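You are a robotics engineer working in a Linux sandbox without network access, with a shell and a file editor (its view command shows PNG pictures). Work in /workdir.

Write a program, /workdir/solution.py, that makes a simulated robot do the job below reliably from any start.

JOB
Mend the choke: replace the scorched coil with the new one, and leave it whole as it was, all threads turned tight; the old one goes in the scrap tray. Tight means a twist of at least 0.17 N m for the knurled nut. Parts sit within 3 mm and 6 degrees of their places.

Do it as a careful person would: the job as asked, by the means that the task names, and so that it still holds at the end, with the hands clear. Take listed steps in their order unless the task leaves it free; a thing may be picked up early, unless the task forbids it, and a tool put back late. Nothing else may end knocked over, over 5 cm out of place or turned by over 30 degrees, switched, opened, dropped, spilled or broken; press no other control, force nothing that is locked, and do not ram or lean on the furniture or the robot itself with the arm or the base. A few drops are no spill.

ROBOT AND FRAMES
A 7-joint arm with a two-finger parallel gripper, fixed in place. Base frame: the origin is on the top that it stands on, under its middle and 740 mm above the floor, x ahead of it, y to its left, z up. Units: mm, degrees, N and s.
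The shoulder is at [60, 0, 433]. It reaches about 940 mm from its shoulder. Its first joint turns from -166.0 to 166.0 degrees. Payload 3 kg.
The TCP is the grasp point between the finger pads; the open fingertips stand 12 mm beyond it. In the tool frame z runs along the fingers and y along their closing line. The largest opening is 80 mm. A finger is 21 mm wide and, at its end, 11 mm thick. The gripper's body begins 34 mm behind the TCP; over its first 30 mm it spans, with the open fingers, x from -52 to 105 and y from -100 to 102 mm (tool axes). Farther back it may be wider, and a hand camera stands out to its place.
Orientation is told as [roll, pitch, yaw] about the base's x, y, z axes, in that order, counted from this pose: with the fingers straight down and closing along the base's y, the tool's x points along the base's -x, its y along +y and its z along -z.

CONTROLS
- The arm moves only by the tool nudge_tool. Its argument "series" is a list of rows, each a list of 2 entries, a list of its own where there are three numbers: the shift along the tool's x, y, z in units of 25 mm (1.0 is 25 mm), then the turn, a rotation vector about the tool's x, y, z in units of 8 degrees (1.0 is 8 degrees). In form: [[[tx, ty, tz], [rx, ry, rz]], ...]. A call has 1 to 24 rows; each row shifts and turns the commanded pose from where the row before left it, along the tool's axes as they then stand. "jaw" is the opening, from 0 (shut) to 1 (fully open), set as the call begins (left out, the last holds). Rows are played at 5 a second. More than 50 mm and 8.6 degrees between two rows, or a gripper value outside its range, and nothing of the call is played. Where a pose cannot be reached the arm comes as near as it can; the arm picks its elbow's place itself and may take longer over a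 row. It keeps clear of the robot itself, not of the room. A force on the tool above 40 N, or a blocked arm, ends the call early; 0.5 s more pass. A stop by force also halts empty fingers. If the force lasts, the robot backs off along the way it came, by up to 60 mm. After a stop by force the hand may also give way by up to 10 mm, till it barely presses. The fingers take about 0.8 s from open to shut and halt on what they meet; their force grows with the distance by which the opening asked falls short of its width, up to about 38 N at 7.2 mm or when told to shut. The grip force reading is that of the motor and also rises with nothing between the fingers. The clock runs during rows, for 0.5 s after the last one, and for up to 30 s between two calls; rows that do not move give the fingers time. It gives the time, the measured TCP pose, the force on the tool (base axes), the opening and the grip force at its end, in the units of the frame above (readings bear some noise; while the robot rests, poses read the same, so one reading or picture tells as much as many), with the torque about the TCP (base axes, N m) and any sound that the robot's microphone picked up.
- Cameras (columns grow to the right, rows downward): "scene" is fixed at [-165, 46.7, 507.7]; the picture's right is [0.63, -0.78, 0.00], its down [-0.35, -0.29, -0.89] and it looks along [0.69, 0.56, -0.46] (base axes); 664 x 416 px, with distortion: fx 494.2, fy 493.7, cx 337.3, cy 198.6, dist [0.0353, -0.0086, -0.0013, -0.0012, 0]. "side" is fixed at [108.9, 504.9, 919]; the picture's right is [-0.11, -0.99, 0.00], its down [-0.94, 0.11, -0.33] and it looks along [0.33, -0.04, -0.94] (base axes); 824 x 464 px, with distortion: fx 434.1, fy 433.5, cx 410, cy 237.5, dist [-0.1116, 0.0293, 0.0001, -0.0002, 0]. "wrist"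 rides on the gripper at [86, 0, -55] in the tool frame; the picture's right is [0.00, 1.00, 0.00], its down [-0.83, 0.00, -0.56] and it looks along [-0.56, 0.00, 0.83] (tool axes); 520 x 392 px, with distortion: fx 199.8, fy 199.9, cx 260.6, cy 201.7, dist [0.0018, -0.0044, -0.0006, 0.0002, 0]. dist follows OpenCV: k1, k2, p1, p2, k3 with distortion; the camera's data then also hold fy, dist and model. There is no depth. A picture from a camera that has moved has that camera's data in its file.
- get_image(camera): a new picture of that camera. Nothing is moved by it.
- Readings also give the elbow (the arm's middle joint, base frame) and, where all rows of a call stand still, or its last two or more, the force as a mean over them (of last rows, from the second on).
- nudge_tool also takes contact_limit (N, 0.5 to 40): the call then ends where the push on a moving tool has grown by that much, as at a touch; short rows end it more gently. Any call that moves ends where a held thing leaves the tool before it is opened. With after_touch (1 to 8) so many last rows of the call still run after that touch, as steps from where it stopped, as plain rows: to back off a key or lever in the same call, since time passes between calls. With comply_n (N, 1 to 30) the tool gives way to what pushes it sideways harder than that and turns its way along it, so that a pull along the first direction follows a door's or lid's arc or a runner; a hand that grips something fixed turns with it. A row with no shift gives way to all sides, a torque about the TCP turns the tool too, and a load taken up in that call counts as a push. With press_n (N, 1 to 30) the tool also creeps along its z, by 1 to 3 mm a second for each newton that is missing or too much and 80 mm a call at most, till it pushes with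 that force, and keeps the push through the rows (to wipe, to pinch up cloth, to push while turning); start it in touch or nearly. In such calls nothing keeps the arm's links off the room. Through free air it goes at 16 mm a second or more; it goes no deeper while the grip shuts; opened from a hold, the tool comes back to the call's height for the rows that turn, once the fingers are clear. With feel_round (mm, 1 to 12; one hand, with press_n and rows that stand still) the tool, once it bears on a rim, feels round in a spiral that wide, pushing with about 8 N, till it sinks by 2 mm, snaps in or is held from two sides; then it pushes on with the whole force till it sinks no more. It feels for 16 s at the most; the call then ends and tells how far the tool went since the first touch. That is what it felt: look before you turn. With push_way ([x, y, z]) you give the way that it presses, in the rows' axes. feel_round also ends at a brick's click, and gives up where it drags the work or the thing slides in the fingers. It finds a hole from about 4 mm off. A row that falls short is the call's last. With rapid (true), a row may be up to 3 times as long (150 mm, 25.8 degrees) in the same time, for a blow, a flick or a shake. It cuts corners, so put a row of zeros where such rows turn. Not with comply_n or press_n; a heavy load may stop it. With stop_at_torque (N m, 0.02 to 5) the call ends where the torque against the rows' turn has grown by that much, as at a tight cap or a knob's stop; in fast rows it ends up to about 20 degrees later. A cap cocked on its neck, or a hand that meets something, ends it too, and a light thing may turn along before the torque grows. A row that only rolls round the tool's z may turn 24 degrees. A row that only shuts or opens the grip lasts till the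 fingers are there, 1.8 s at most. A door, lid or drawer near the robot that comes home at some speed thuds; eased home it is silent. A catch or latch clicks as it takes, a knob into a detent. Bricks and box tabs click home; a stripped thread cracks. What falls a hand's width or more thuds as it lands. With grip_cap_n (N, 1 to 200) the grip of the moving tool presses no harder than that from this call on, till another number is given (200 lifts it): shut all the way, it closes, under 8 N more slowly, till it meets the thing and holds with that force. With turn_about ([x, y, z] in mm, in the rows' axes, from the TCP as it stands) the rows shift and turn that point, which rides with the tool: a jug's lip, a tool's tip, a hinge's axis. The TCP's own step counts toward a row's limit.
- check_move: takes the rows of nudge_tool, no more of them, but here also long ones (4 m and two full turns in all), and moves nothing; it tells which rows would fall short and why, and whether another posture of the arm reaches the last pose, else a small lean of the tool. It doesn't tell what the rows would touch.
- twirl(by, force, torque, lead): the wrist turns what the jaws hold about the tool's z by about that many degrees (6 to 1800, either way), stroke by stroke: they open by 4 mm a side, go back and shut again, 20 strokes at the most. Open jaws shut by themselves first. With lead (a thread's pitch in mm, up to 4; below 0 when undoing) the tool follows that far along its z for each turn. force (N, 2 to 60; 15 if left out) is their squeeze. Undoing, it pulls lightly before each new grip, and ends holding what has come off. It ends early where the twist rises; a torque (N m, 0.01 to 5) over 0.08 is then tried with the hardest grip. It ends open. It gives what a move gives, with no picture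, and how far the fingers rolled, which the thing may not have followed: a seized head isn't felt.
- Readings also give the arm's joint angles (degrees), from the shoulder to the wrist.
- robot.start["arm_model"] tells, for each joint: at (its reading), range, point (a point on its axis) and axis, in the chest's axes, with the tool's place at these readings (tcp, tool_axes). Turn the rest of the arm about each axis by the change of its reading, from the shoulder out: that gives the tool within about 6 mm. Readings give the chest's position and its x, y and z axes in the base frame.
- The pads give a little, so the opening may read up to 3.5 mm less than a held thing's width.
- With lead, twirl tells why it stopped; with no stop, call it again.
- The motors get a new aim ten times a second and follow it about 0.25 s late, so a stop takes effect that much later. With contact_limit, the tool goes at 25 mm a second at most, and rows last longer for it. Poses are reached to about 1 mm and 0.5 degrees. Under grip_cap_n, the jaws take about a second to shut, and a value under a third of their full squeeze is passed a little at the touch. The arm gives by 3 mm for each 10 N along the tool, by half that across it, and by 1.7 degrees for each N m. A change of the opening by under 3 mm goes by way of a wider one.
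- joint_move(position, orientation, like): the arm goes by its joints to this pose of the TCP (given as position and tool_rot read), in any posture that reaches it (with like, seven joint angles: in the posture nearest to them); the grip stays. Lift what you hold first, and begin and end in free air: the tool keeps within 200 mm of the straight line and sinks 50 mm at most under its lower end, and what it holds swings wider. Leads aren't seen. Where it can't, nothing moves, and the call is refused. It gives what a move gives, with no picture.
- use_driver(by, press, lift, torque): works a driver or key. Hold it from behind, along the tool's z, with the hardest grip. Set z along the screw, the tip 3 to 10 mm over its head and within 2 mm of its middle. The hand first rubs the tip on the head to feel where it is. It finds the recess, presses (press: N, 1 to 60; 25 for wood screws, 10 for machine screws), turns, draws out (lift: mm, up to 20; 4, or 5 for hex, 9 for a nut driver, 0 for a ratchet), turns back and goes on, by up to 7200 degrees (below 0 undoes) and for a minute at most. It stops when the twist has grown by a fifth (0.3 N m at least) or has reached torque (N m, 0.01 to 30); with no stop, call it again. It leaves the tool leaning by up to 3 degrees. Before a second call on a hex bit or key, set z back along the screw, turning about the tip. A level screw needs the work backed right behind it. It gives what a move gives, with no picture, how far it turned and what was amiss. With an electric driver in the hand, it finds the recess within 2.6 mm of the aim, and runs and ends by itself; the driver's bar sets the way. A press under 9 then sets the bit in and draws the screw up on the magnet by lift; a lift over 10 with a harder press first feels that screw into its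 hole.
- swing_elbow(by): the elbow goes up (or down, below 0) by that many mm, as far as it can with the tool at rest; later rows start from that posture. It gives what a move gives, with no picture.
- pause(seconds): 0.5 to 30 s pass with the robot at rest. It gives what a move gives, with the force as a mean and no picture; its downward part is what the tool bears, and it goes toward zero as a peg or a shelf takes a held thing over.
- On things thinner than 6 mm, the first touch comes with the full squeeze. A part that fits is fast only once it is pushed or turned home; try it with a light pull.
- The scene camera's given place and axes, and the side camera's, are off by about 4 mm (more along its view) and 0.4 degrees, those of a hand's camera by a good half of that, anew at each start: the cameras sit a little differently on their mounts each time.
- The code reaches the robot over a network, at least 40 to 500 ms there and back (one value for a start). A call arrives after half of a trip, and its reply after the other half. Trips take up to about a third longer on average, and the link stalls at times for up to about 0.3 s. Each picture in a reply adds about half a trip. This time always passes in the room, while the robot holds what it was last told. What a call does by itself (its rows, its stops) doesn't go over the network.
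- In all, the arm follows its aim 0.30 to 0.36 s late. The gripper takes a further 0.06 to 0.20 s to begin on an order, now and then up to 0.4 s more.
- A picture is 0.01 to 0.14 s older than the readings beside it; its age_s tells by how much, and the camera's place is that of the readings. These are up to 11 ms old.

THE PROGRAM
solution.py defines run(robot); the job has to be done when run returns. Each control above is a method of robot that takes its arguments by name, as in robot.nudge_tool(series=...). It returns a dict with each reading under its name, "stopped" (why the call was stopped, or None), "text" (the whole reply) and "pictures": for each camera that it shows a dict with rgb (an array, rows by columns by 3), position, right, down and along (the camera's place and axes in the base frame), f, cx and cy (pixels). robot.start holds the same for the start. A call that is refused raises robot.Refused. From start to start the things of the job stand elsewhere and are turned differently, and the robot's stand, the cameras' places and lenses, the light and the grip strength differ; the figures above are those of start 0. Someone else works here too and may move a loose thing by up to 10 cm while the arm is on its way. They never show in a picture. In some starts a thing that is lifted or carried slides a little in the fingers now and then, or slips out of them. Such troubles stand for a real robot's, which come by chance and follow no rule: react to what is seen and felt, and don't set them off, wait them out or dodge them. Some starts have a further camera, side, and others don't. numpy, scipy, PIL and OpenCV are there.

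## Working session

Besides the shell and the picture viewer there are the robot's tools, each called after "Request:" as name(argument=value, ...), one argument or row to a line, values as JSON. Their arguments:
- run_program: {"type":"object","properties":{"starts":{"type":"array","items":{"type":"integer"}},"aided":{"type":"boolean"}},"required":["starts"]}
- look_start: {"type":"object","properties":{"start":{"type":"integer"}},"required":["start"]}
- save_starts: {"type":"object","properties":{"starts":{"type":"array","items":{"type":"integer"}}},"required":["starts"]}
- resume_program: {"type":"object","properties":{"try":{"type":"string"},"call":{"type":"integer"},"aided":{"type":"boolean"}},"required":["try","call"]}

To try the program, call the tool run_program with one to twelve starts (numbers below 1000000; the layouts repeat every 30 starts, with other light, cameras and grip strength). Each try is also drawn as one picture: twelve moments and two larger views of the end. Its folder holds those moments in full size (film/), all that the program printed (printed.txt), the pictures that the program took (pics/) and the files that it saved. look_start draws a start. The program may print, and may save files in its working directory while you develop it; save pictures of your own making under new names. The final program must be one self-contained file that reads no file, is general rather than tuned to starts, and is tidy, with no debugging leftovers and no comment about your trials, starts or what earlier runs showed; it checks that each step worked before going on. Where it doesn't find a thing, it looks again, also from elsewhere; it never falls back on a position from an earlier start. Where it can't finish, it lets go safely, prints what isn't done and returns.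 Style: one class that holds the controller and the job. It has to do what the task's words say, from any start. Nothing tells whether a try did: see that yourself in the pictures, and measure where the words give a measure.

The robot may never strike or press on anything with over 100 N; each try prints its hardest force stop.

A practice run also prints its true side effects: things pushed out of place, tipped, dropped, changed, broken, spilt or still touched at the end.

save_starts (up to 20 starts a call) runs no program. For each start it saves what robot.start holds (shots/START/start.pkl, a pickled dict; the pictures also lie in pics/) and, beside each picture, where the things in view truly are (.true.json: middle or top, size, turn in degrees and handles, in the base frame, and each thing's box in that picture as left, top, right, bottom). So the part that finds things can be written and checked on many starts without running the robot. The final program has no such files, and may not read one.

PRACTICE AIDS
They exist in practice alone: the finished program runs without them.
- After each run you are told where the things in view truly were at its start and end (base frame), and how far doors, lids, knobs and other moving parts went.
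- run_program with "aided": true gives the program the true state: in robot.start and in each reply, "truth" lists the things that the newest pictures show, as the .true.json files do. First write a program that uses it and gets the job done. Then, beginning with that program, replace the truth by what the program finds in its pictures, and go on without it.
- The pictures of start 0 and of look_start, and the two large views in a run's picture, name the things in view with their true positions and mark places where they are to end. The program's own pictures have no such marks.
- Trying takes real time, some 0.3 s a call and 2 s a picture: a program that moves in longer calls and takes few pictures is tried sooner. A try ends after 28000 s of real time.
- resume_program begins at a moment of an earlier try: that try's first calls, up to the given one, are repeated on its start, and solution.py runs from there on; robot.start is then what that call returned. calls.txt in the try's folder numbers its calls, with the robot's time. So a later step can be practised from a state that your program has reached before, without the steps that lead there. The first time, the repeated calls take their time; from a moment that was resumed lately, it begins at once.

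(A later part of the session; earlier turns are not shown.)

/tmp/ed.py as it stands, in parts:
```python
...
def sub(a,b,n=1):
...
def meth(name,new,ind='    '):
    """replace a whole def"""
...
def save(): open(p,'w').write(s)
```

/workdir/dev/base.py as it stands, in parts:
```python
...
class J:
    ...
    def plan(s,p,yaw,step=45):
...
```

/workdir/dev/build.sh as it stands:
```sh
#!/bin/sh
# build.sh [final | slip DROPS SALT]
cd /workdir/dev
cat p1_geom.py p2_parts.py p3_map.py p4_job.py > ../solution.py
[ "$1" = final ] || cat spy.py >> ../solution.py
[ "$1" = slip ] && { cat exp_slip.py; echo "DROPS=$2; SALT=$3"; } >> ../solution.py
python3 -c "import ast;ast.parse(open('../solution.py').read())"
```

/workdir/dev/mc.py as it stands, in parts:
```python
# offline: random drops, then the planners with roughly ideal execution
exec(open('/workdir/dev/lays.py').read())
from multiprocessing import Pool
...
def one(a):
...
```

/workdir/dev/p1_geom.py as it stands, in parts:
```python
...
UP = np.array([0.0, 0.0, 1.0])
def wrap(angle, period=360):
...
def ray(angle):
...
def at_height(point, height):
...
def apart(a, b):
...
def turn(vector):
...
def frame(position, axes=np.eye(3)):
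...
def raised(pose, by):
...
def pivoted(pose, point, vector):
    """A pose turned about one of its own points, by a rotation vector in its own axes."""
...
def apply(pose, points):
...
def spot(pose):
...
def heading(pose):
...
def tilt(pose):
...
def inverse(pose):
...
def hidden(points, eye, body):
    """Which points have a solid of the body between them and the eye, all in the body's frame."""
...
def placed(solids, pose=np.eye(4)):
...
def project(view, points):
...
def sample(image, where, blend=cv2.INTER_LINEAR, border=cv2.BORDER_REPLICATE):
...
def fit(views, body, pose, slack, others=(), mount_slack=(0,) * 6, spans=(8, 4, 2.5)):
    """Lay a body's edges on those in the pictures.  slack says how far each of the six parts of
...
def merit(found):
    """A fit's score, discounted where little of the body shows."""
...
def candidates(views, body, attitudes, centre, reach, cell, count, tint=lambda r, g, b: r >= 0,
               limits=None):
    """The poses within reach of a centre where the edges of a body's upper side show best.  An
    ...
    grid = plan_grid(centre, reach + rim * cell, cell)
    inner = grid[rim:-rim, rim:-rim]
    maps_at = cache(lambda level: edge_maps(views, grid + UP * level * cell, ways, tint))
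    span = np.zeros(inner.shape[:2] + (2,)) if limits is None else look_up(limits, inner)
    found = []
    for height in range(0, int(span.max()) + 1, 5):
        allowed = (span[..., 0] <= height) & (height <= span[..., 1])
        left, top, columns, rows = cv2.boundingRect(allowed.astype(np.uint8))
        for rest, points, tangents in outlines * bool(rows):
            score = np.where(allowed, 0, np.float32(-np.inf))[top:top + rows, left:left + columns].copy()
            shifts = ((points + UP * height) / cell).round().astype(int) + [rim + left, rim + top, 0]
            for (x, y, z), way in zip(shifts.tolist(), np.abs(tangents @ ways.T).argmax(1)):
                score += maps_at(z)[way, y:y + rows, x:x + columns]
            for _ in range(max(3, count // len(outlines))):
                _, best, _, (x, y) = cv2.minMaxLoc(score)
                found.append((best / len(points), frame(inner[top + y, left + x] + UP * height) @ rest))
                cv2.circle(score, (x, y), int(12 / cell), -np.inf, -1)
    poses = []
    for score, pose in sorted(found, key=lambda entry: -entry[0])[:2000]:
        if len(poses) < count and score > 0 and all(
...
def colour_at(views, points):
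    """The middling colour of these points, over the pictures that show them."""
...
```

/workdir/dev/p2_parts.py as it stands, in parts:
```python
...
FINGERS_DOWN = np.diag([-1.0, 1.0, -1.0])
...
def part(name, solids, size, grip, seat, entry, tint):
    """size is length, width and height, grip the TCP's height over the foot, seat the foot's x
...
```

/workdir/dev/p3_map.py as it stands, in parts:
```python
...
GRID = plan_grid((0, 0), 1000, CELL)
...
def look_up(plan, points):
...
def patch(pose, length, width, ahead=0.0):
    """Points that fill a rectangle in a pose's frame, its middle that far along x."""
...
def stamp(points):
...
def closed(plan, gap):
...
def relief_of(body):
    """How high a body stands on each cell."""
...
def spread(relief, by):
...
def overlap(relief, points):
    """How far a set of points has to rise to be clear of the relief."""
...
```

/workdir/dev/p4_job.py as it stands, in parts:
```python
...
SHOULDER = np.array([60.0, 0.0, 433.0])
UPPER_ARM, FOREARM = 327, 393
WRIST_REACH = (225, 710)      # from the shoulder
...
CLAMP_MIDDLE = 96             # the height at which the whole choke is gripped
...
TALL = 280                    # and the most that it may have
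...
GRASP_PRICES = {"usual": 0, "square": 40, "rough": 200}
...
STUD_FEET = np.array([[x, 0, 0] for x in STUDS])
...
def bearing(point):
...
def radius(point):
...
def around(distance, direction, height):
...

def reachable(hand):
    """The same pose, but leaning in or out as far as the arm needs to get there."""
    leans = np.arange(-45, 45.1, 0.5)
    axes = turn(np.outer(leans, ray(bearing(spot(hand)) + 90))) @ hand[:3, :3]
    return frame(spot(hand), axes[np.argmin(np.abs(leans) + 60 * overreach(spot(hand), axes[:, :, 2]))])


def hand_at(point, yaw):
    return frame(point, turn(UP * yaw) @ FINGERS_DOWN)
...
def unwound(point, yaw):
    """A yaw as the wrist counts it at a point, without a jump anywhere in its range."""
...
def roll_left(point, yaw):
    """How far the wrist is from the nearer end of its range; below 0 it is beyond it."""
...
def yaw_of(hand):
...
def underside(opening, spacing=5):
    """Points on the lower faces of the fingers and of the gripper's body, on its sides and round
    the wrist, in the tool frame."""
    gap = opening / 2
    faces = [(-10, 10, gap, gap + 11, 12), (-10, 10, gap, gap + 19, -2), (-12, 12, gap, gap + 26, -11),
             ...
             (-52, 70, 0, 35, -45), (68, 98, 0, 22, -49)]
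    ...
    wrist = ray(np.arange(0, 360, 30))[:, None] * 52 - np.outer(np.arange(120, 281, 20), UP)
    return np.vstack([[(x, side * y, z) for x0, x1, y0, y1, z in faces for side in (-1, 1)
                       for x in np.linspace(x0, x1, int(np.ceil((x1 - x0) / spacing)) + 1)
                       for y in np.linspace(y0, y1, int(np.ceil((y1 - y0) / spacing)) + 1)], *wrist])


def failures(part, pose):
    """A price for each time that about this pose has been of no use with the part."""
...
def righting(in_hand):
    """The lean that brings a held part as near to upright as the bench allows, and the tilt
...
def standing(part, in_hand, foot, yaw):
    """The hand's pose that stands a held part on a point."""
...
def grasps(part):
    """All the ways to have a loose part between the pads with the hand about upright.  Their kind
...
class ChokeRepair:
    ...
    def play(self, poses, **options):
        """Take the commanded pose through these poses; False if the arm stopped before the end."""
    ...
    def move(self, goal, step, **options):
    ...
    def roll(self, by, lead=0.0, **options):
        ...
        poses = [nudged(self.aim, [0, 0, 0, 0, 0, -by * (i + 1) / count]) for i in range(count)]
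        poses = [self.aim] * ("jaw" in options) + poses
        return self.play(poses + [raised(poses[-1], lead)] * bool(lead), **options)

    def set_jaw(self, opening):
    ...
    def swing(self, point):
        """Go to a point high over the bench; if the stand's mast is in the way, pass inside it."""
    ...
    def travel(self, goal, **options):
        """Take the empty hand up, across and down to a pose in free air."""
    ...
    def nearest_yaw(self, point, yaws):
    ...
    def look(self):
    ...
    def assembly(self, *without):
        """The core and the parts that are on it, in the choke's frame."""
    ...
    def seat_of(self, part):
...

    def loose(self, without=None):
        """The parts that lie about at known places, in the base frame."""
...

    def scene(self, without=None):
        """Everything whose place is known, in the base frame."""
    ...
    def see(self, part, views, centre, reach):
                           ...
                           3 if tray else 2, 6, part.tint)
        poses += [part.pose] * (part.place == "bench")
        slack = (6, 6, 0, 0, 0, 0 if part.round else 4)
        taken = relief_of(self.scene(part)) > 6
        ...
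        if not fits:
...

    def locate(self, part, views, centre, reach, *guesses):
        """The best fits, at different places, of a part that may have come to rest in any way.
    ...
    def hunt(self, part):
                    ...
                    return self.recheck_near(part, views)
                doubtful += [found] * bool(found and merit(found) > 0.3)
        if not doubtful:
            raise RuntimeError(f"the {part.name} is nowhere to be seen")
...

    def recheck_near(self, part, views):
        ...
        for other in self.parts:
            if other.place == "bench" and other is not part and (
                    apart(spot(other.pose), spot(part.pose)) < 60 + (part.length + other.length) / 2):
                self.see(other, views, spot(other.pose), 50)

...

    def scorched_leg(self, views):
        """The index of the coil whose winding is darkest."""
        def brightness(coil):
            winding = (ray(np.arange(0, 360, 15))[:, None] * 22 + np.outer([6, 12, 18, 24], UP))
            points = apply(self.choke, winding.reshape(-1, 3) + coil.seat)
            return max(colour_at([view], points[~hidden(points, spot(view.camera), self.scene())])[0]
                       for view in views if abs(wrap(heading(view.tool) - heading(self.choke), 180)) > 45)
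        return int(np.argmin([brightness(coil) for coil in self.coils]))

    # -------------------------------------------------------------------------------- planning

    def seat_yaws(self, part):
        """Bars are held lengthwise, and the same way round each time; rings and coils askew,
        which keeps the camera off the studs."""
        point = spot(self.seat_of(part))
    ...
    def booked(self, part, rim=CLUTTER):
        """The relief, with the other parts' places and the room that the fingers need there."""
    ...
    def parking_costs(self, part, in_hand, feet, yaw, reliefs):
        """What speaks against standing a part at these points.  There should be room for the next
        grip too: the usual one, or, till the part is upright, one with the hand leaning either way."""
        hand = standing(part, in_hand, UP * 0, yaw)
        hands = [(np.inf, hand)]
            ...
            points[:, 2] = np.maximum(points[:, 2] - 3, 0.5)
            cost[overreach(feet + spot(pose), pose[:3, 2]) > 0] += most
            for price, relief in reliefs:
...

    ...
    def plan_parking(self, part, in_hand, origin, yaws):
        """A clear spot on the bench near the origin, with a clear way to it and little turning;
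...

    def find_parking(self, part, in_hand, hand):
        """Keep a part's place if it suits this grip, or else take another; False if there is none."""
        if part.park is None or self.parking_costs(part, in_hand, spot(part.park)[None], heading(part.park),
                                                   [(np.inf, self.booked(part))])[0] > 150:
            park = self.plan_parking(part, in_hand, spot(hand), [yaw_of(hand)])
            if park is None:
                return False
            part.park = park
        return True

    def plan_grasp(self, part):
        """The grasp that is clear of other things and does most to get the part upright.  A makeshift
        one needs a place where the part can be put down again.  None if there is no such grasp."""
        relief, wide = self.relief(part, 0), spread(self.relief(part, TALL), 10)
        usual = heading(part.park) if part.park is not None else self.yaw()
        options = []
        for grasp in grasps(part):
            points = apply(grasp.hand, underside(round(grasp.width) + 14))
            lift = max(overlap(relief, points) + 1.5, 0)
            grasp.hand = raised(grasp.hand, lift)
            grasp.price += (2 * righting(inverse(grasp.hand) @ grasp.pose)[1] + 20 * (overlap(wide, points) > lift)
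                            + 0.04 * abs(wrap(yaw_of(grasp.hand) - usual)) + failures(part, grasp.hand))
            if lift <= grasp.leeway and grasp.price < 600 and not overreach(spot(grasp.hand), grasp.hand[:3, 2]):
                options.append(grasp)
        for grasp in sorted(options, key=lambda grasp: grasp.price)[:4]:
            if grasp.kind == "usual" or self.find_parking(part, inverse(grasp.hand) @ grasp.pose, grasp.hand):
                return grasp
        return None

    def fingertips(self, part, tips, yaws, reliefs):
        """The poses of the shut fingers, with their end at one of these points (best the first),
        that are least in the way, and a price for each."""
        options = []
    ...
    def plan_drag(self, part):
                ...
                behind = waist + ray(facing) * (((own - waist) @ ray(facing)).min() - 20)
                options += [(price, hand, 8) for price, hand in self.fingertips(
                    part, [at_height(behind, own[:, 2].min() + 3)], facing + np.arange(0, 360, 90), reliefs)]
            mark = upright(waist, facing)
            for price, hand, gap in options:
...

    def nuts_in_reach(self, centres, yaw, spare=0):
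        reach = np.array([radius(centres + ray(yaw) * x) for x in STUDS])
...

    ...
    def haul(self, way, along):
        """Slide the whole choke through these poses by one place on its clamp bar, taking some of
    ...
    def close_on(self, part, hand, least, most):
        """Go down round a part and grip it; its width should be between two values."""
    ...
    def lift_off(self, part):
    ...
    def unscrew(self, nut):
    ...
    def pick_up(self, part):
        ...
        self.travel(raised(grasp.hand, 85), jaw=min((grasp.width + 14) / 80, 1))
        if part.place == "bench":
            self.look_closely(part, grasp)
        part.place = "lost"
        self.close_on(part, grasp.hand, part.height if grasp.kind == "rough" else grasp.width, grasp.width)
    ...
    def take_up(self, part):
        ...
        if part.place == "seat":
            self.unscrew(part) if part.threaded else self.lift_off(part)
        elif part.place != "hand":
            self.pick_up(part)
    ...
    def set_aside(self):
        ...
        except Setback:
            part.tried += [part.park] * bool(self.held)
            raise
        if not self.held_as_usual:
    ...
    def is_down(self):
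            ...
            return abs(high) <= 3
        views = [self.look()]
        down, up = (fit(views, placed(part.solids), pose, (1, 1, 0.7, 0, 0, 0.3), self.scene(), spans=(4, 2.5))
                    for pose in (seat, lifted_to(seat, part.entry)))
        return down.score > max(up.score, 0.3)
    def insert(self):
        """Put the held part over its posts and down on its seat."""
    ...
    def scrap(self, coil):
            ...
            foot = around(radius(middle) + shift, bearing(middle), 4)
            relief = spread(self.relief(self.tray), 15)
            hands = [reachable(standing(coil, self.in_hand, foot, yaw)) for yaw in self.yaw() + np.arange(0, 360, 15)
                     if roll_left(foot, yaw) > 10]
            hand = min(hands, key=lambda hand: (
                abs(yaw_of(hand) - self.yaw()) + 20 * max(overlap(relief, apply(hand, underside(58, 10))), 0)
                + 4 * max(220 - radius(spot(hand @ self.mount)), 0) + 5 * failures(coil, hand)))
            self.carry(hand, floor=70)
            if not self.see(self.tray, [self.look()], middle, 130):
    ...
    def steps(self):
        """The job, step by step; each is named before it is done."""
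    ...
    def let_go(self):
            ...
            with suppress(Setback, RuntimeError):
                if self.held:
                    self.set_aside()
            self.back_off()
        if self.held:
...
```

```bash
cd /workdir; for f in dev/p*.py; do awk -v f=$f 'length>100{print f":"NR":"$0}' $f; done
```

```text
dev/p1_geom.py:307:            step = np.linalg.solve(normal, effect.T @ (share * offset).sum(1) - total / (scale + 1e-9))
dev/p1_geom.py:343:            maps[index] += (cv2.GaussianBlur(share, (0, 0), 0.7) - 0.7 * cv2.blur(share, (15, 15))) * wanted
dev/p1_geom.py:351:    attitude is a pose about the origin and the yaws to try it with.  limits is a plan of the least and
dev/p1_geom.py:373:            score = np.where(allowed, 0, np.float32(-np.inf))[top:top + rows, left:left + columns].copy()
dev/p1_geom.py:374:            shifts = ((points + UP * height) / cell).round().astype(int) + [rim + left, rim + top, 0]
dev/p1_geom.py:379:                found.append((best / len(points), frame(inner[top + y, left + x] + UP * height) @ rest))
dev/p2_parts.py:78:    """The ways a part may come to rest, with its waist over the origin, and the yaws that differ."""
dev/p3_map.py:135:    return labels == look_up(labels, inside), closed(through[40] & through[85], 10) & (distance < 320)
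dev/p4_job.py:58:    return frame(spot(hand), axes[np.argmin(np.abs(leans) + 60 * overreach(spot(hand), axes[:, :, 2]))])
dev/p4_job.py:94:    count = max(np.linalg.norm((last - first)[:3]) / step, np.linalg.norm((last - first)[3:]) / 8, 1)
dev/p4_job.py:109:    faces = [(-10, 10, gap, gap + 11, 12), (-10, 10, gap, gap + 19, -2), (-12, 12, gap, gap + 26, -11),
dev/p4_job.py:116:                       for y in np.linspace(y0, y1, int(np.ceil((y1 - y0) / spacing)) + 1)], *wrist])
dev/p4_job.py:159:        price = GRASP_PRICES[kind] + 0.3 * np.linalg.norm(lean) + 2 * (width - part.width) * (kind == "rough")
dev/p4_job.py:172:    slices = [own[np.abs(part.points[:, 0] - share * part.length) < 6] for share in (0, -0.2, 0.2, -0.4, 0.4)]
dev/p4_job.py:235:        """Rows are relative, so the commanded pose is reckoned.  Draw it toward the measured one."""
dev/p4_job.py:295:        detours = [around(200, bearing(spot(self.aim)) + side, 700) for side in (35, 70, 0, -35, -70)]
dev/p4_job.py:393:        return [(self.choke @ pose, solid) for pose, solid in self.assembly(without)] + self.loose(without)
dev/p4_job.py:403:        poses = candidates(views, body, [(np.eye(4), range(0, 180, 3))], centre, reach, 3, 2 + reach // 100)
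dev/p4_job.py:415:        if found is None or np.abs(apply(inverse(self.choke) @ found.pose, STUD_FEET) - STUD_FEET).max() > 2.5:
dev/p4_job.py:427:        if sunk or found.count < 40 or not part.tint(*colour_at(views, apply(found.pose, part.face))):
dev/p4_job.py:445:        best = max(fits, key=lambda found: found.score - 0.0007 * min(apart(spot(found.pose), centre), 150))
dev/p4_job.py:462:            poses += [pose for pose in (self.seat_of(part), *guesses) if apart(spot(pose), centre) < reach + 15]
dev/p4_job.py:475:        return sorted(fits, key=lambda found: -merit(found) - 0.15 * look_up(self.free, spot(found.pose)))
dev/p4_job.py:484:        elif tilt(pose) < (8 if part.round else 3) and np.linalg.norm(spot(part.pose) - spot(self.seat_of(part))) < 3.5:
dev/p4_job.py:490:        return found.score > 0.35 and np.linalg.norm(spot(found.pose) - spot(self.seat_of(part))) < 3
dev/p4_job.py:500:        """Look for a lost part from above where it last was, then from further up and further off."""
dev/p4_job.py:514:                    found = max(self.locate(part, views, point, 30, found.pose), key=merit, default=None)
dev/p4_job.py:527:                    apart(spot(other.pose), spot(part.pose)) < 60 + (part.length + other.length) / 2):
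dev/p4_job.py:535:            r, g, _ = sample(view.image, project(view, GRID + UP * 15), border=cv2.BORDER_CONSTANT).T
dev/p4_job.py:564:            self.travel(hand_at(point, self.nearest_yaw(point, self.yaw() + side + np.array([0, 70]))))
dev/p4_job.py:589:            return max(colour_at([view], points[~hidden(points, spot(view.camera), self.scene())])[0]
dev/p4_job.py:590:                       for view in views if abs(wrap(heading(view.tool) - heading(self.choke), 180)) > 45)
dev/p4_job.py:613:                area = stamp(patch(pose, other.length, other.width)) | stamp(patch(pose, 22, other.width + 30))
dev/p4_job.py:619:        grip too: the usual one, or, till the part is upright, one with the hand leaning either way."""
dev/p4_job.py:638:                cost[left] += np.where(overlap(relief, feet[left, None] + points) > 0, min(price, most), 0)
dev/p4_job.py:646:                ends = [patch(pose, bar.length, bar.width + 30) for pose in (self.seat_of(bar), bar.park)]
dev/p4_job.py:660:        for blocked, wanted, price in ((~self.free, 100, 4), (relief_of(self.loose(part)) > 16, 50, 2)):
dev/p4_job.py:664:        for yaw in sorted(yaws[0] + np.arange(0, 360, 15), key=lambda yaw: abs(wrap(yaw - yaws[0]))):
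dev/p4_job.py:665:            total = cost + 0.8 * np.min([np.abs(unwound(feet, yaw) - other) for other in yaws], axis=0)
dev/p4_job.py:688:        """Keep a part's place if it suits this grip, or else take another; False if there is none."""
dev/p4_job.py:689:        if part.park is None or self.parking_costs(part, in_hand, spot(part.park)[None], heading(part.park),
dev/p4_job.py:698:        """The grasp that is clear of other things and does most to get the part upright.  A makeshift
dev/p4_job.py:707:            grasp.price += (2 * righting(inverse(grasp.hand) @ grasp.pose)[1] + 20 * (overlap(wide, points) > lift)
dev/p4_job.py:708:                            + 0.04 * abs(wrap(yaw_of(grasp.hand) - usual)) + failures(part, grasp.hand))
dev/p4_job.py:709:            if lift <= grasp.leeway and grasp.price < 600 and not overreach(spot(grasp.hand), grasp.hand[:3, 2]):
dev/p4_job.py:712:            if grasp.kind == "usual" or self.find_parking(part, inverse(grasp.hand) @ grasp.pose, grasp.hand):
dev/p4_job.py:724:                hard, soft = (max(overlap(relief, apply(hand, underside(0))), 0) for relief in reliefs)
dev/p4_job.py:725:                price = 0.6 * tilt(hand @ frame(UP * 0, FINGERS_DOWN)) + apart(tip, tips[0]) + failures(part, hand)
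dev/p4_job.py:736:            points = apply(raised(grasp.hand, grasp.leeway - 1.5), underside(round(grasp.width) + 14, 10))
dev/p4_job.py:737:            better = (cost > grasp.price) & (overreach(spot(grasp.hand) + shifts, grasp.hand[:3, 2]) == 0)
dev/p4_job.py:762:                    part, [at_height(behind, own[:, 2].min() + 3)], facing + np.arange(0, 360, 90), reliefs)]
dev/p4_job.py:767:                blocked = (clashes > clashes[0] + 2) | (overreach(spot(hand) + steps, hand[:3, 2]) > 3)
dev/p4_job.py:770:                    best = Record(cost=total.min(), hand=hand, mark=mark, gap=gap, shift=steps[total.argmin()])
dev/p4_job.py:788:            swing = [pivoted(self.choke, [end, 0, 0], UP * twist * share) for share in np.linspace(0, 1, 6)]
dev/p4_job.py:793:                left = np.array([look_up(low, share * (goals - origin)[:, None] + apply(swing[-1], rim)).min(1)
dev/p4_job.py:810:        grips = [frame([along, 0, CLAMP_MIDDLE], turn(UP * side) @ FINGERS_DOWN) for side in (0, 180)]
dev/p4_job.py:845:            reach = {x: radius([apply(pose, [x, 0, 0]) for pose in way]) for x in range(-45, 46, 15)}
dev/p4_job.py:846:            self.haul(way, min(reach, key=lambda x: abs(x) + 10 * np.abs(reach[x] - reach[x].clip(320, 765)).sum()))
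dev/p4_job.py:900:        wanted = unwound(spot(part.park), heading(part.park)) if part.park is not None else self.yaw()
dev/p4_job.py:946:            self.move(frame(plan.shift * (1 + plan.gap / np.linalg.norm(plan.shift))) @ self.aim, 5, **push)
dev/p4_job.py:973:        self.close_on(part, grasp.hand, part.height if grasp.kind == "rough" else grasp.width, grasp.width)
dev/p4_job.py:1031:        down, up = (fit(views, placed(part.solids), pose, (1, 1, 0.7, 0, 0, 0.3), self.scene(), spans=(4, 2.5))
dev/p4_job.py:1043:            goal = standing(part, self.in_hand, foot + ray(yaw) * along + ray(yaw + 90) * across, yaw + twist)
dev/p4_job.py:1062:        """Run the gripped nut down by so many turns, taking a new grip where the wrist's range ends."""
dev/p4_job.py:1130:            hands = [reachable(standing(coil, self.in_hand, foot, yaw)) for yaw in self.yaw() + np.arange(0, 360, 15)
dev/p4_job.py:1133:                abs(yaw_of(hand) - self.yaw()) + 20 * max(overlap(relief, apply(hand, underside(58, 10))), 0)
dev/p4_job.py:1208:        """Put down what is held, on the spot if it will go nowhere else, and lift the fingers clear."""
```

```bash
cd /workdir; mkdir -p dev/old7; cp dev/p*.py dev/old7/; cat > /tmp/e5.py <<'EOF'
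exec(open('/workdir/dev/ed.py').read())
def on(f):
    global p,s
    save(); p='/workdir/dev/'+f; s=open(p).read()
on('p1_geom.py')
sub('''            step = np.linalg.solve(normal, effect.T @ (share * offset).sum(1) - total / (scale + 1e-9))
''','''            drive = effect.T @ (share * offset).sum(1) - total / (scale + 1e-9)
            step = np.linalg.solve(normal, drive)
''')
sub('''            maps[index] += (cv2.GaussianBlur(share, (0, 0), 0.7) - 0.7 * cv2.blur(share, (15, 15))) * wanted
''','''            busy = 0.7 * cv2.blur(share, (15, 15))
            maps[index] += (cv2.GaussianBlur(share, (0, 0), 0.7) - busy) * wanted
''')
sub('''    attitude is a pose about the origin and the yaws to try it with.  limits is a plan of the least and
    the greatest height of the body's foot; without it, the body stands on the bench."""
''','''    attitude is a pose about the origin and the yaws to try it with.  limits is a plan of the
    least and the greatest height of the body's foot; without it, the body stands on the bench."""
''')
sub('''        for rest, points, tangents in outlines * bool(rows):
            score = np.where(allowed, 0, np.float32(-np.inf))[top:top + rows, left:left + columns].copy()
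            shifts = ((points + UP * height) / cell).round().astype(int) + [rim + left, rim + top, 0]
''','''        if not rows:
            continue
        blank = np.where(allowed, 0, np.float32(-np.inf))[top:top + rows, left:left + columns]
        corner = [rim + left, rim + top, 0]
        for rest, points, tangents in outlines:
            score = blank.copy()
            shifts = ((points + UP * height) / cell).round().astype(int) + corner
''')
sub('''                found.append((best / len(points), frame(inner[top + y, left + x] + UP * height) @ rest))
''','''                foot = inner[top + y, left + x] + UP * height
                found.append((best / len(points), frame(foot) @ rest))
''')
on('p2_parts.py')
sub('''    """The ways a part may come to rest, with its waist over the origin, and the yaws that differ."""''',
    '''    """The ways a part may come to rest, its waist over the origin, and the yaws that differ."""''')
on('p3_map.py')
sub('''    return labels == look_up(labels, inside), closed(through[40] & through[85], 10) & (distance < 320)
''','''    free = closed(through[40] & through[85], 10) & (distance < 320)
    return labels == look_up(labels, inside), free
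''')
on('p4_job.py')
sub('''    return frame(spot(hand), axes[np.argmin(np.abs(leans) + 60 * overreach(spot(hand), axes[:, :, 2]))])
''','''    cost = np.abs(leans) + 60 * overreach(spot(hand), axes[:, :, 2])
    return frame(spot(hand), axes[cost.argmin()])
''')
sub('''    count = max(np.linalg.norm((last - first)[:3]) / step, np.linalg.norm((last - first)[3:]) / 8, 1)
''','''    length, angle = np.linalg.norm((last - first).reshape(2, 3), axis=1)
    count = max(length / step, angle / 8, 1)
''')
sub('''    faces = [(-10, 10, gap, gap + 11, 12), (-10, 10, gap, gap + 19, -2), (-12, 12, gap, gap + 26, -11),
             (-13, 13, gap + 15, gap + 56, -22), (-28, 28, 0, 104, -33), (-40, 40, 0, 90, -42),
             (-52, 70, 0, 35, -45), (68, 98, 0, 22, -49)]
''','''    faces = [(-10, 10, gap, gap + 11, 12), (-10, 10, gap, gap + 19, -2),
             (-12, 12, gap, gap + 26, -11), (-13, 13, gap + 15, gap + 56, -22),
             (-28, 28, 0, 104, -33), (-40, 40, 0, 90, -42), (-52, 70, 0, 35, -45),
             (68, 98, 0, 22, -49)]
''')
sub('''    return np.vstack([[(x, side * y, z) for x0, x1, y0, y1, z in faces for side in (-1, 1)
                       for x in np.linspace(x0, x1, int(np.ceil((x1 - x0) / spacing)) + 1)
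                       for y in np.linspace(y0, y1, int(np.ceil((y1 - y0) / spacing)) + 1)], *wrist])
''','''    points = [(x, side * y, z) for x0, x1, y0, y1, z in faces for side in (-1, 1)
              for x in np.linspace(x0, x1, int(np.ceil((x1 - x0) / spacing)) + 1)
              for y in np.linspace(y0, y1, int(np.ceil((y1 - y0) / spacing)) + 1)]
    return np.vstack([points, *wrist])
''')
sub('''        price = GRASP_PRICES[kind] + 0.3 * np.linalg.norm(lean) + 2 * (width - part.width) * (kind == "rough")
''','''        price = GRASP_PRICES[kind] + 0.3 * np.linalg.norm(lean)
        if kind == "rough":
            price += 2 * (width - part.width)
''')
sub('''    slices = [own[np.abs(part.points[:, 0] - share * part.length) < 6] for share in (0, -0.2, 0.2, -0.4, 0.4)]
''','''    slices = [own[np.abs(part.points[:, 0] - share * part.length) < 6]
              for share in (0, -0.2, 0.2, -0.4, 0.4)]
''')
sub('''so the commanded pose is reckoned.  Draw it toward the measured one."""''','''so the commanded pose is reckoned; draw it to the measured one."""''')
sub('''        detours = [around(200, bearing(spot(self.aim)) + side, 700) for side in (35, 70, 0, -35, -70)]
''','''        towards = bearing(spot(self.aim))
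        detours = [around(200, towards + side, 700) for side in (35, 70, 0, -35, -70)]
''')
sub('''        return [(self.choke @ pose, solid) for pose, solid in self.assembly(without)] + self.loose(without)
''','''        choke = [(self.choke @ pose, solid) for pose, solid in self.assembly(without)]
        return choke + self.loose(without)
''')
sub('''        poses = candidates(views, body, [(np.eye(4), range(0, 180, 3))], centre, reach, 3, 2 + reach // 100)
''','''        poses = candidates(views, body, [(np.eye(4), range(0, 180, 3))], centre, reach,
                           3, 2 + reach // 100)
''')
sub('''        if found is None or np.abs(apply(inverse(self.choke) @ found.pose, STUD_FEET) - STUD_FEET).max() > 2.5:
''','''        feet = found and apply(inverse(self.choke) @ found.pose, STUD_FEET)
        if found is None or np.abs(feet - STUD_FEET).max() > 2.5:
''')
sub('''        if sunk or found.count < 40 or not part.tint(*colour_at(views, apply(found.pose, part.face))):
''','''        face = apply(found.pose, part.face)
        if sunk or found.count < 40 or not part.tint(*colour_at(views, face)):
''')
sub('''        best = max(fits, key=lambda found: found.score - 0.0007 * min(apart(spot(found.pose), centre), 150))
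''','''        best = max(fits, key=lambda found: (
            found.score - 0.0007 * min(apart(spot(found.pose), centre), 150)))
''')
sub('''            poses += [pose for pose in (self.seat_of(part), *guesses) if apart(spot(pose), centre) < reach + 15]
''','''            poses += [pose for pose in (self.seat_of(part), *guesses)
                      if apart(spot(pose), centre) < reach + 15]
''')
sub('''        return sorted(fits, key=lambda found: -merit(found) - 0.15 * look_up(self.free, spot(found.pose)))
''','''        return sorted(fits, key=lambda found: (
            -merit(found) - 0.15 * look_up(self.free, spot(found.pose))))
''')
sub('''        elif tilt(pose) < (8 if part.round else 3) and np.linalg.norm(spot(part.pose) - spot(self.seat_of(part))) < 3.5:
''','''        elif tilt(pose) < (8 if part.round else 3) and self.off_seat(part, part.pose) < 3.5:
''')
sub('''        return found.score > 0.35 and np.linalg.norm(spot(found.pose) - spot(self.seat_of(part))) < 3
''','''        return found.score > 0.35 and self.off_seat(part, found.pose) < 3
''')
sub('''    def loose(self, without=None):''','''    def off_seat(self, part, pose):
        return np.linalg.norm(spot(pose) - spot(self.seat_of(part)))

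    def loose(self, without=None):''')
sub('''"""Look for a lost part from above where it last was, then from further up and further off."""''','''"""Look for a lost part from above where it last was, then from further up and off."""''')
sub('''                    found = max(self.locate(part, views, point, 30, found.pose), key=merit, default=None)
''','''                    closer = self.locate(part, views, point, 30, found.pose)
                    found = max(closer, key=merit, default=None)
''')
sub('''                doubtful += [found] * bool(found and merit(found) > 0.3)
''','''                if found and merit(found) > 0.3:
                    doubtful.append(found)
''')
sub('''            if other.place == "bench" and other is not part and (
                    apart(spot(other.pose), spot(part.pose)) < 60 + (part.length + other.length) / 2):
''','''            near = 60 + (part.length + other.length) / 2
            if (other.place == "bench" and other is not part
                    and apart(spot(other.pose), spot(part.pose)) < near):
''')
sub('''            r, g, _ = sample(view.image, project(view, GRID + UP * 15), border=cv2.BORDER_CONSTANT).T
''','''            where = project(view, GRID + UP * 15)
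            r, g, _ = sample(view.image, where, border=cv2.BORDER_CONSTANT).T
''')
sub('''            self.travel(hand_at(point, self.nearest_yaw(point, self.yaw() + side + np.array([0, 70]))))
''','''            yaw = self.nearest_yaw(point, self.yaw() + side + np.array([0, 70]))
            self.travel(hand_at(point, yaw))
''')
meth('scorched_leg','''
    def scorched_leg(self, views):
        """The index of the coil whose winding is darkest, as seen from the choke's long sides."""
        sideways = [view for view in views
                    if abs(wrap(heading(view.tool) - heading(self.choke), 180)) > 45]
        winding = ray(np.arange(0, 360, 15))[:, None] * 22 + np.outer([6, 12, 18, 24], UP)

        def brightness(coil, view):
            points = apply(self.choke, winding.reshape(-1, 3) + coil.seat)
            return colour_at([view], points[~hidden(points, spot(view.camera), self.scene())])[0]

        return int(np.argmin([max(brightness(coil, view) for view in sideways)
                              for coil in self.coils]))
''')
sub('''                area = stamp(patch(pose, other.length, other.width)) | stamp(patch(pose, 22, other.width + 30))
''','''                area = stamp(patch(pose, other.length, other.width))
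                area |= stamp(patch(pose, 22, other.width + 30))
''')
sub('''        """What speaks against standing a part at these points.  There should be room for the next
        grip too: the usual one, or, till the part is upright, one with the hand leaning either way."""
''','''        """What speaks against standing a part at these points.  There should be room for the
        next grip too: the usual one or, till the part is upright, one that leans either way."""
''')
sub('''                cost[left] += np.where(overlap(relief, feet[left, None] + points) > 0, min(price, most), 0)
''','''                clash = overlap(relief, feet[left, None] + points) > 0
                cost[left] += np.where(clash, min(price, most), 0)
''')
sub('''                ends = [patch(pose, bar.length, bar.width + 30) for pose in (self.seat_of(bar), bar.park)]
''','''                ends = [patch(pose, bar.length, bar.width + 30)
                        for pose in (self.seat_of(bar), bar.park)]
''')
sub('''        for blocked, wanted, price in ((~self.free, 100, 4), (relief_of(self.loose(part)) > 16, 50, 2)):
''','''        others = relief_of(self.loose(part)) > 16
        for blocked, wanted, price in ((~self.free, 100, 4), (others, 50, 2)):
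''')
sub('''        for yaw in sorted(yaws[0] + np.arange(0, 360, 15), key=lambda yaw: abs(wrap(yaw - yaws[0]))):
            total = cost + 0.8 * np.min([np.abs(unwound(feet, yaw) - other) for other in yaws], axis=0)
''','''        for yaw in yaws[0] + np.array(sorted(range(0, 360, 15), key=lambda by: abs(wrap(by)))):
            turning = np.min([np.abs(unwound(feet, yaw) - other) for other in yaws], axis=0)
            total = cost + 0.8 * turning
''')
meth('find_parking','''
    def find_parking(self, part, in_hand, hand):
        """Keep a part's place if it suits this grip, or else take another; False if none does."""
        if part.park is not None:
            foot, yaw, reliefs = spot(part.park), heading(part.park), [(np.inf, self.booked(part))]
            if self.parking_costs(part, in_hand, foot[None], yaw, reliefs)[0] <= 150:
                return True
        park = self.plan_parking(part, in_hand, spot(hand), [yaw_of(hand)])
        if park is not None:
            part.park = park
        return park is not None
''')
meth('plan_grasp','''
    def plan_grasp(self, part):
        """The grasp that is clear of other things and does most to get the part upright, or None.
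        A makeshift one needs a place where the part can be put down again."""
        relief, wide = self.relief(part, 0), spread(self.relief(part, TALL), 10)
        usual = heading(part.park) if part.park is not None else self.yaw()
        options = []
        for grasp in grasps(part):
            points = apply(grasp.hand, underside(round(grasp.width) + 14))
            lift = max(overlap(relief, points) + 1.5, 0)
            hand = grasp.hand = raised(grasp.hand, lift)
            grasp.price += (2 * righting(inverse(hand) @ grasp.pose)[1]
                            + 20 * (overlap(wide, points) > lift)
                            + 0.04 * abs(wrap(yaw_of(hand) - usual)) + failures(part, hand))
            if lift <= grasp.leeway and grasp.price < 600 and not overreach(hand):
                options.append(grasp)
        for grasp in sorted(options, key=lambda grasp: grasp.price)[:4]:
            in_hand = inverse(grasp.hand) @ grasp.pose
            if grasp.kind == "usual" or self.find_parking(part, in_hand, grasp.hand):
                return grasp
        return None
''')
meth('overreach','''
def overreach(hand, shift=0):
    """How far the wrist is out of its reach, or bent too far back, with the hand in a pose, or in
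    each of many, or after each of many shifts."""
    point, fingers = hand[..., :3, 3] + shift, hand[..., :3, 2]
    back = SHOULDER - point + 207 * fingers
    along, across = -(back * fingers).sum(-1), np.linalg.norm(np.cross(back, fingers), axis=-1) - 88
    wrist = np.hypot(along, across)
    span = wrist.clip(*WRIST_REACH)
    corner = np.arccos((FOREARM ** 2 + span ** 2 - UPPER_ARM ** 2) / (2 * FOREARM * span))
    lean = np.arccos(np.clip(-fingers[..., 2], -1, 1))
    bend = np.degrees(corner - np.arctan2(across, along) + 0.3 * lean)
    return np.abs(wrist - span) + 3 * np.maximum(bend - 18, 0)
''','')
meth('reachable','''
def reachable(hand):
    """The same pose, but leaning in or out as far as the arm needs to get there."""
    leans = np.arange(-45, 45.1, 0.5)
    hands = np.tile(hand, (len(leans), 1, 1))
    hands[:, :3, :3] = turn(np.outer(leans, ray(bearing(spot(hand)) + 90))) @ hand[:3, :3]
    return hands[np.argmin(np.abs(leans) + 60 * overreach(hands))]
''','')
sub('overreach(feet + spot(pose), pose[:3, 2])','overreach(pose, feet)')
sub('''                hard, soft = (max(overlap(relief, apply(hand, underside(0))), 0) for relief in reliefs)
                price = 0.6 * tilt(hand @ frame(UP * 0, FINGERS_DOWN)) + apart(tip, tips[0]) + failures(part, hand)
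                if hard < 30 and overreach(spot(hand), hand[:3, 2]) < 3:
''','''                points = apply(hand, underside(0))
                hard, soft = (max(overlap(relief, points), 0) for relief in reliefs)
                price = 0.6 * (180 - tilt(hand)) + apart(tip, tips[0]) + failures(part, hand)
                if hard < 30 and overreach(hand) < 3:
''')
sub('''            points = apply(raised(grasp.hand, grasp.leeway - 1.5), underside(round(grasp.width) + 14, 10))
            better = (cost > grasp.price) & (overreach(spot(grasp.hand) + shifts, grasp.hand[:3, 2]) == 0)
''','''            highest = raised(grasp.hand, grasp.leeway - 1.5)
            points = apply(highest, underside(round(grasp.width) + 14, 10))
            better = (cost > grasp.price) & (overreach(grasp.hand, shifts) == 0)
''')
sub('''                options += [(price, hand, 8) for price, hand in self.fingertips(
                    part, [at_height(behind, own[:, 2].min() + 3)], facing + np.arange(0, 360, 90), reliefs)]
''','''                tip = at_height(behind, own[:, 2].min() + 3)
                pushers = self.fingertips(part, [tip], facing + np.arange(0, 360, 90), reliefs)
                options += [(price, hand, 8) for price, hand in pushers]
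''')
sub('overreach(spot(hand) + steps, hand[:3, 2])','overreach(hand, steps)')
sub('''                    best = Record(cost=total.min(), hand=hand, mark=mark, gap=gap, shift=steps[total.argmin()])
''','''                    best = Record(cost=total.min(), hand=hand, mark=mark, gap=gap,
                                  shift=steps[total.argmin()])
''')
sub('''            swing = [pivoted(self.choke, [end, 0, 0], UP * twist * share) for share in np.linspace(0, 1, 6)]
''','''            swing = [pivoted(self.choke, [end, 0, 0], UP * by) for by in np.linspace(0, twist, 6)]
''')
sub('''                left = np.array([look_up(low, share * (goals - origin)[:, None] + apply(swing[-1], rim)).min(1)
''','''                shifts, outline = (goals - origin)[:, None], apply(swing[-1], rim)
                left = np.array([look_up(low, share * shifts + outline).min(1)
''')
sub('''        grips = [frame([along, 0, CLAMP_MIDDLE], turn(UP * side) @ FINGERS_DOWN) for side in (0, 180)]
''','''        grips = [hand_at([along, 0, CLAMP_MIDDLE], side) for side in (0, 180)]
''')
sub('''            reach = {x: radius([apply(pose, [x, 0, 0]) for pose in way]) for x in range(-45, 46, 15)}
            self.haul(way, min(reach, key=lambda x: abs(x) + 10 * np.abs(reach[x] - reach[x].clip(320, 765)).sum()))
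''','''            places = np.arange(-45, 46, 15)
            reach = radius([apply(pose, np.outer(places, [1, 0, 0])) for pose in way])
            cost = np.abs(places) + 10 * np.abs(reach - reach.clip(320, 765)).sum(0)
            self.haul(way, places[cost.argmin()])
''')
sub('''        wanted = unwound(spot(part.park), heading(part.park)) if part.park is not None else self.yaw()
''','''        wanted = self.yaw() if part.park is None else unwound(spot(part.park), heading(part.park))
''')
sub('''            self.move(frame(plan.shift * (1 + plan.gap / np.linalg.norm(plan.shift))) @ self.aim, 5, **push)
''','''            stroke = plan.shift * (1 + plan.gap / np.linalg.norm(plan.shift))
            self.move(frame(stroke) @ self.aim, 5, **push)
''')
sub('''        self.close_on(part, grasp.hand, part.height if grasp.kind == "rough" else grasp.width, grasp.width)
''','''        least = part.height if grasp.kind == "rough" else grasp.width
        self.close_on(part, grasp.hand, least, grasp.width)
''')
sub('''        views = [self.look()]
        down, up = (fit(views, placed(part.solids), pose, (1, 1, 0.7, 0, 0, 0.3), self.scene(), spans=(4, 2.5))
''','''        views, slack = [self.look()], (1, 1, 0.7, 0, 0, 0.3)
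        down, up = (fit(views, placed(part.solids), pose, slack, self.scene(), spans=(4, 2.5))
''')
sub('''            goal = standing(part, self.in_hand, foot + ray(yaw) * along + ray(yaw + 90) * across, yaw + twist)
''','''            shift = ray(yaw) * along + ray(yaw + 90) * across
            goal = standing(part, self.in_hand, foot + shift, yaw + twist)
''')
sub('''so many turns, taking a new grip where the wrist's range ends."""''','''so many turns, with a new grip where the roll ends."""''')
sub('''            relief = spread(self.relief(self.tray), 15)
            hands = [reachable(standing(coil, self.in_hand, foot, yaw)) for yaw in self.yaw() + np.arange(0, 360, 15)
                     if roll_left(foot, yaw) > 10]
            hand = min(hands, key=lambda hand: (
                abs(yaw_of(hand) - self.yaw()) + 20 * max(overlap(relief, apply(hand, underside(58, 10))), 0)
                + 4 * max(220 - radius(spot(hand @ self.mount)), 0) + 5 * failures(coil, hand)))
''','''            hand = self.plan_scrapping(coil, foot)
''')
sub('''    def nuts_in_reach(self''','''    def plan_scrapping(self, coil, foot):
        """The hand's pose that stands the held coil in the tray, clear of the things round it and
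        with the camera clear of the robot."""
        relief = spread(self.relief(self.tray), 15)
        hands = [reachable(standing(coil, self.in_hand, foot, yaw))
                 for yaw in self.yaw() + np.arange(0, 360, 15) if roll_left(foot, yaw) > 10]
        return min(hands, key=lambda hand: (
            abs(yaw_of(hand) - self.yaw()) + 5 * failures(coil, hand)
            + 20 * max(overlap(relief, apply(hand, underside(58, 10))), 0)
            + 4 * max(220 - radius(spot(hand @ self.mount)), 0)))

    def nuts_in_reach(self''')
sub('''"""Put down what is held, on the spot if it will go nowhere else, and lift the fingers clear."""''','''"""Put down what is held, on the spot if it will go nowhere else, and lift the hand."""''')
sub('''            part.tried += [part.park] * bool(self.held)
''','''            if self.held:
                part.tried.append(part.park)
''')
sub('''            self.unscrew(part) if part.threaded else self.lift_off(part)
''','''            remove = self.unscrew if part.threaded else self.lift_off
            remove(part)
''')
sub('''        poses = [self.aim] * ("jaw" in options) + poses
        return self.play(poses + [raised(poses[-1], lead)] * bool(lead), **options)
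''','''        if "jaw" in options:
            poses.insert(0, self.aim)
        if lead:
            poses.append(raised(poses[-1], lead))
        return self.play(poses, **options)
''')
sub('''        poses += [part.pose] * (part.place == "bench")
''','''        if part.place == "bench":
            poses.append(part.pose)
''')
save()
EOF
python3 /tmp/e5.py; dev/build.sh final; awk 'length>100{print NR": "$0}' solution.py; grep -n "overreach" solution.py; cat dev/mock.py | head -60; cat dev/cases.py | head -30; sed -n 1,25p dev/mc.py
```

```text
665:def overreach(hand, shift=0):
684:    return hands[np.argmin(np.abs(leans) + 60 * overreach(hands))]
1292:            cost[overreach(pose, feet) > 0] += most
1372:            if lift <= grasp.leeway and grasp.price < 600 and not overreach(hand):
1391:                if hard < 30 and overreach(hand) < 3:
1403:            better = (cost > grasp.price) & (overreach(grasp.hand, shifts) == 0)
1434:                blocked = (clashes > clashes[0] + 2) | (overreach(hand, steps) > 3)
# offline planning tests with a kinematic fake robot
import pickle,time,glob,sys,numpy as np
exec(open('/workdir/dev/p1_geom.py').read()+open('/workdir/dev/p2_parts.py').read()+open('/workdir/dev/p3_map.py').read()+open('/workdir/dev/p4_job.py').read())
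np.set_printoptions(suppress=True,precision=1,linewidth=200)
class Fake:
    Refused=ValueError
    def __init__(s,start): s.start=start; s.rows=0; s.path=[]
    def nudge_tool(s,series,**k):
        for t,r in series:
            assert np.linalg.norm(t)<=2 and np.linalg.norm(r)<=3
            s.T=nudged(s.T,np.r_[np.array(t)*25,np.array(r)*8]); s.rows+=1; s.path.append(spot(s.T))
        return dict(position=spot(s.T),tool_rot=Rotation.from_matrix(s.T[:3,:3]@FINGERS_DOWN).as_euler('xyz',degrees=True),text='',stopped=None,opening=80)
def setup(run):
    n=int(run.split('start')[1]); st=pickle.load(open(f'/workdir/shots/{n%30}/start.pkl','rb'))
    j=ChokeRepair(Fake(st)); j.robot.T=j.tool(); m=np.load(f'/workdir/runs/{run}/map.npz'); j.bench,j.free=m['bench'],m['free']
    L=pickle.load(open(f'/workdir/runs/{run}/log.pkl','rb')); e=[e for e in L if e['choke'] is not None and e['parts'][-1][2] is not None and e['parts'][-2][2] is not None][2]
    j.choke=e['choke']; j.new_coil.pose,j.tray.pose=e['parts'][-2][2],e['parts'][-1][2]; j.new_coil.place=j.tray.place='bench'
    return j
def picture(j,extra=()):
    im=np.zeros(j.bench.shape+(3,),np.uint8); im[j.free]=(70,70,70); im[j.bench]+=np.uint8([0,70,0])
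    im[relief_of(j.scene())>0]=(0,0,255)
    for p in j.parts:
        if p.park is not None: im[relief_of(placed(p.solids,p.park))>0]=(0,255,255); im[stamp(apply(p.park,[[-x,0,0] for x in range(60,100,3)]))]=(255,120,0)
    for pts in extra: im[stamp(pts)]=(255,255,255)
    cv2.circle(im,(212,200),156,(255,255,0),1); c=cells(spot(j.choke)*.8)
    return cv2.resize(cv2.copyMakeBorder(im,80,80,80,80,0)[c[1]:c[1]+160,c[0]:c[0]+160][::-1],None,fx=2,fy=2,interpolation=0)
# offline: states from run logs, drawn as plans
exec(open('/workdir/dev/mock.py').read())
sys.path.insert(0,'/workdir/dev'); from mont import mont,lab
def state_at(run,n):
    j=setup(run); L=pickle.load(open(f'/workdir/runs/{run}/log.pkl','rb')); e=[e for e in L if e['n']>=n][0]
    j.choke=e['choke']; j.reading=e; j.aim=j.tool()
    for p,(nm,pl,po,off) in zip(j.parts,e['parts']): p.name,p.place,p.pose,p.off=nm,pl,po,off
    return j
def plan_view(j,part=None,extra=(),size=420,centre=None,span=300):
    c=spot(j.choke)*[1,1,0] if centre is None else centre; k=size/2/span
    px=lambda P:np.int32(np.c_[(P[:,0]-c[0])*k+size/2,size/2-(P[:,1]-c[1])*k])
    x,y=np.meshgrid(np.arange(size),np.arange(size)); W=np.dstack([c[0]+(x-size/2)/k,c[1]-(y-size/2)/k,0*x])
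    im=np.zeros((size,size,3),np.uint8); im[look_up(j.free,W)]=(70,70,70); im[look_up(j.bench,W)]+=np.uint8([0,60,0])
    im[np.abs(radius(W)-330)<1]=im[np.abs(radius(W)-750)<1]=(255,255,0)
    for po,so in sorted(j.scene(part),key=lambda t:apply(t[0],t[1].edges[:,:3])[:,2].max()):
        P=apply(po,so.edges[:,:3]); h=P[:,2].max(); cv2.fillConvexPoly(im,cv2.convexHull(px(P)),(0,int(min(255,2*h)),255))
    for p in j.parts:
        if p.park is not None: cv2.polylines(im,[cv2.convexHull(px(apply(p.park,p.points)))],True,(255,160,0)); cv2.putText(im,p.name[0],tuple(px(spot(p.park)[None])[0].tolist()),0,.4,(255,255,255))
    if part is not None: cv2.fillConvexPoly(im,cv2.convexHull(px(apply(part.pose,part.points))),(255,0,255))
    for P in extra:
        for q in px(P): cv2.circle(im,tuple(q.tolist()),0,(255,255,255))
    return im
# offline: random drops, then the planners with roughly ideal execution
exec(open('/workdir/dev/lays.py').read())
from multiprocessing import Pool
MODE=sys.argv[1]; N=int(sys.argv[2]); SEED=int(sys.argv[3]) if len(sys.argv)>3 else 0
def rest(j,p,centre,yaw,rng,lying=False,wide=True):
    rel=relief_of(j.scene(p)); best=None
    pts=np.vstack([p.points,patch(frame(UP*0),p.length,p.width*.9)]) if not p.round else p.points
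    att=[[0,90,0]] if lying else [[0,0,0]] if p.round else [[0,q,0] for q in (0,3,-3,5,-5,8,-8,12,-12,18,-18,25,-25)]+[[r,0,0] for r in(18,-18)]
    for k in range(80 if wide else 25):
        d=np.r_[rng.normal(0,18 if wide else 6,2),0]*(k>0)
        for a in att:
            T=frame(at_height(centre+d,0),turn(UP*yaw)@turn(a))@frame(-p.waist); P=apply(T,pts); o=overlap(rel,P)
            touch=pts[look_up(rel,P)-P[:,2]>o-1.5]
            stable=p.round or (touch[:,0].min()<0<touch[:,0].max())
            c=o+0.25*np.linalg.norm(d)+100*(not stable)+60*(p.round and o>27)
            if best is None or c<best[0]: best=(c,raised(T,o))
    return best[1]
def note(j,p,T):
    low=apply(T,p.points)[:,2].min(); p.pose=T; p.place='bench' if tilt(T)<1 and low<1 else 'astray'
def episode(j,p,rng):
    log=''; first=plan_view(j,p,centre=spot(p.pose),size=300,span=260)
    for step in range(10):
        g=j.plan_grasp(p)
        if g is None:
            try: d=j.plan_drag(p)
```

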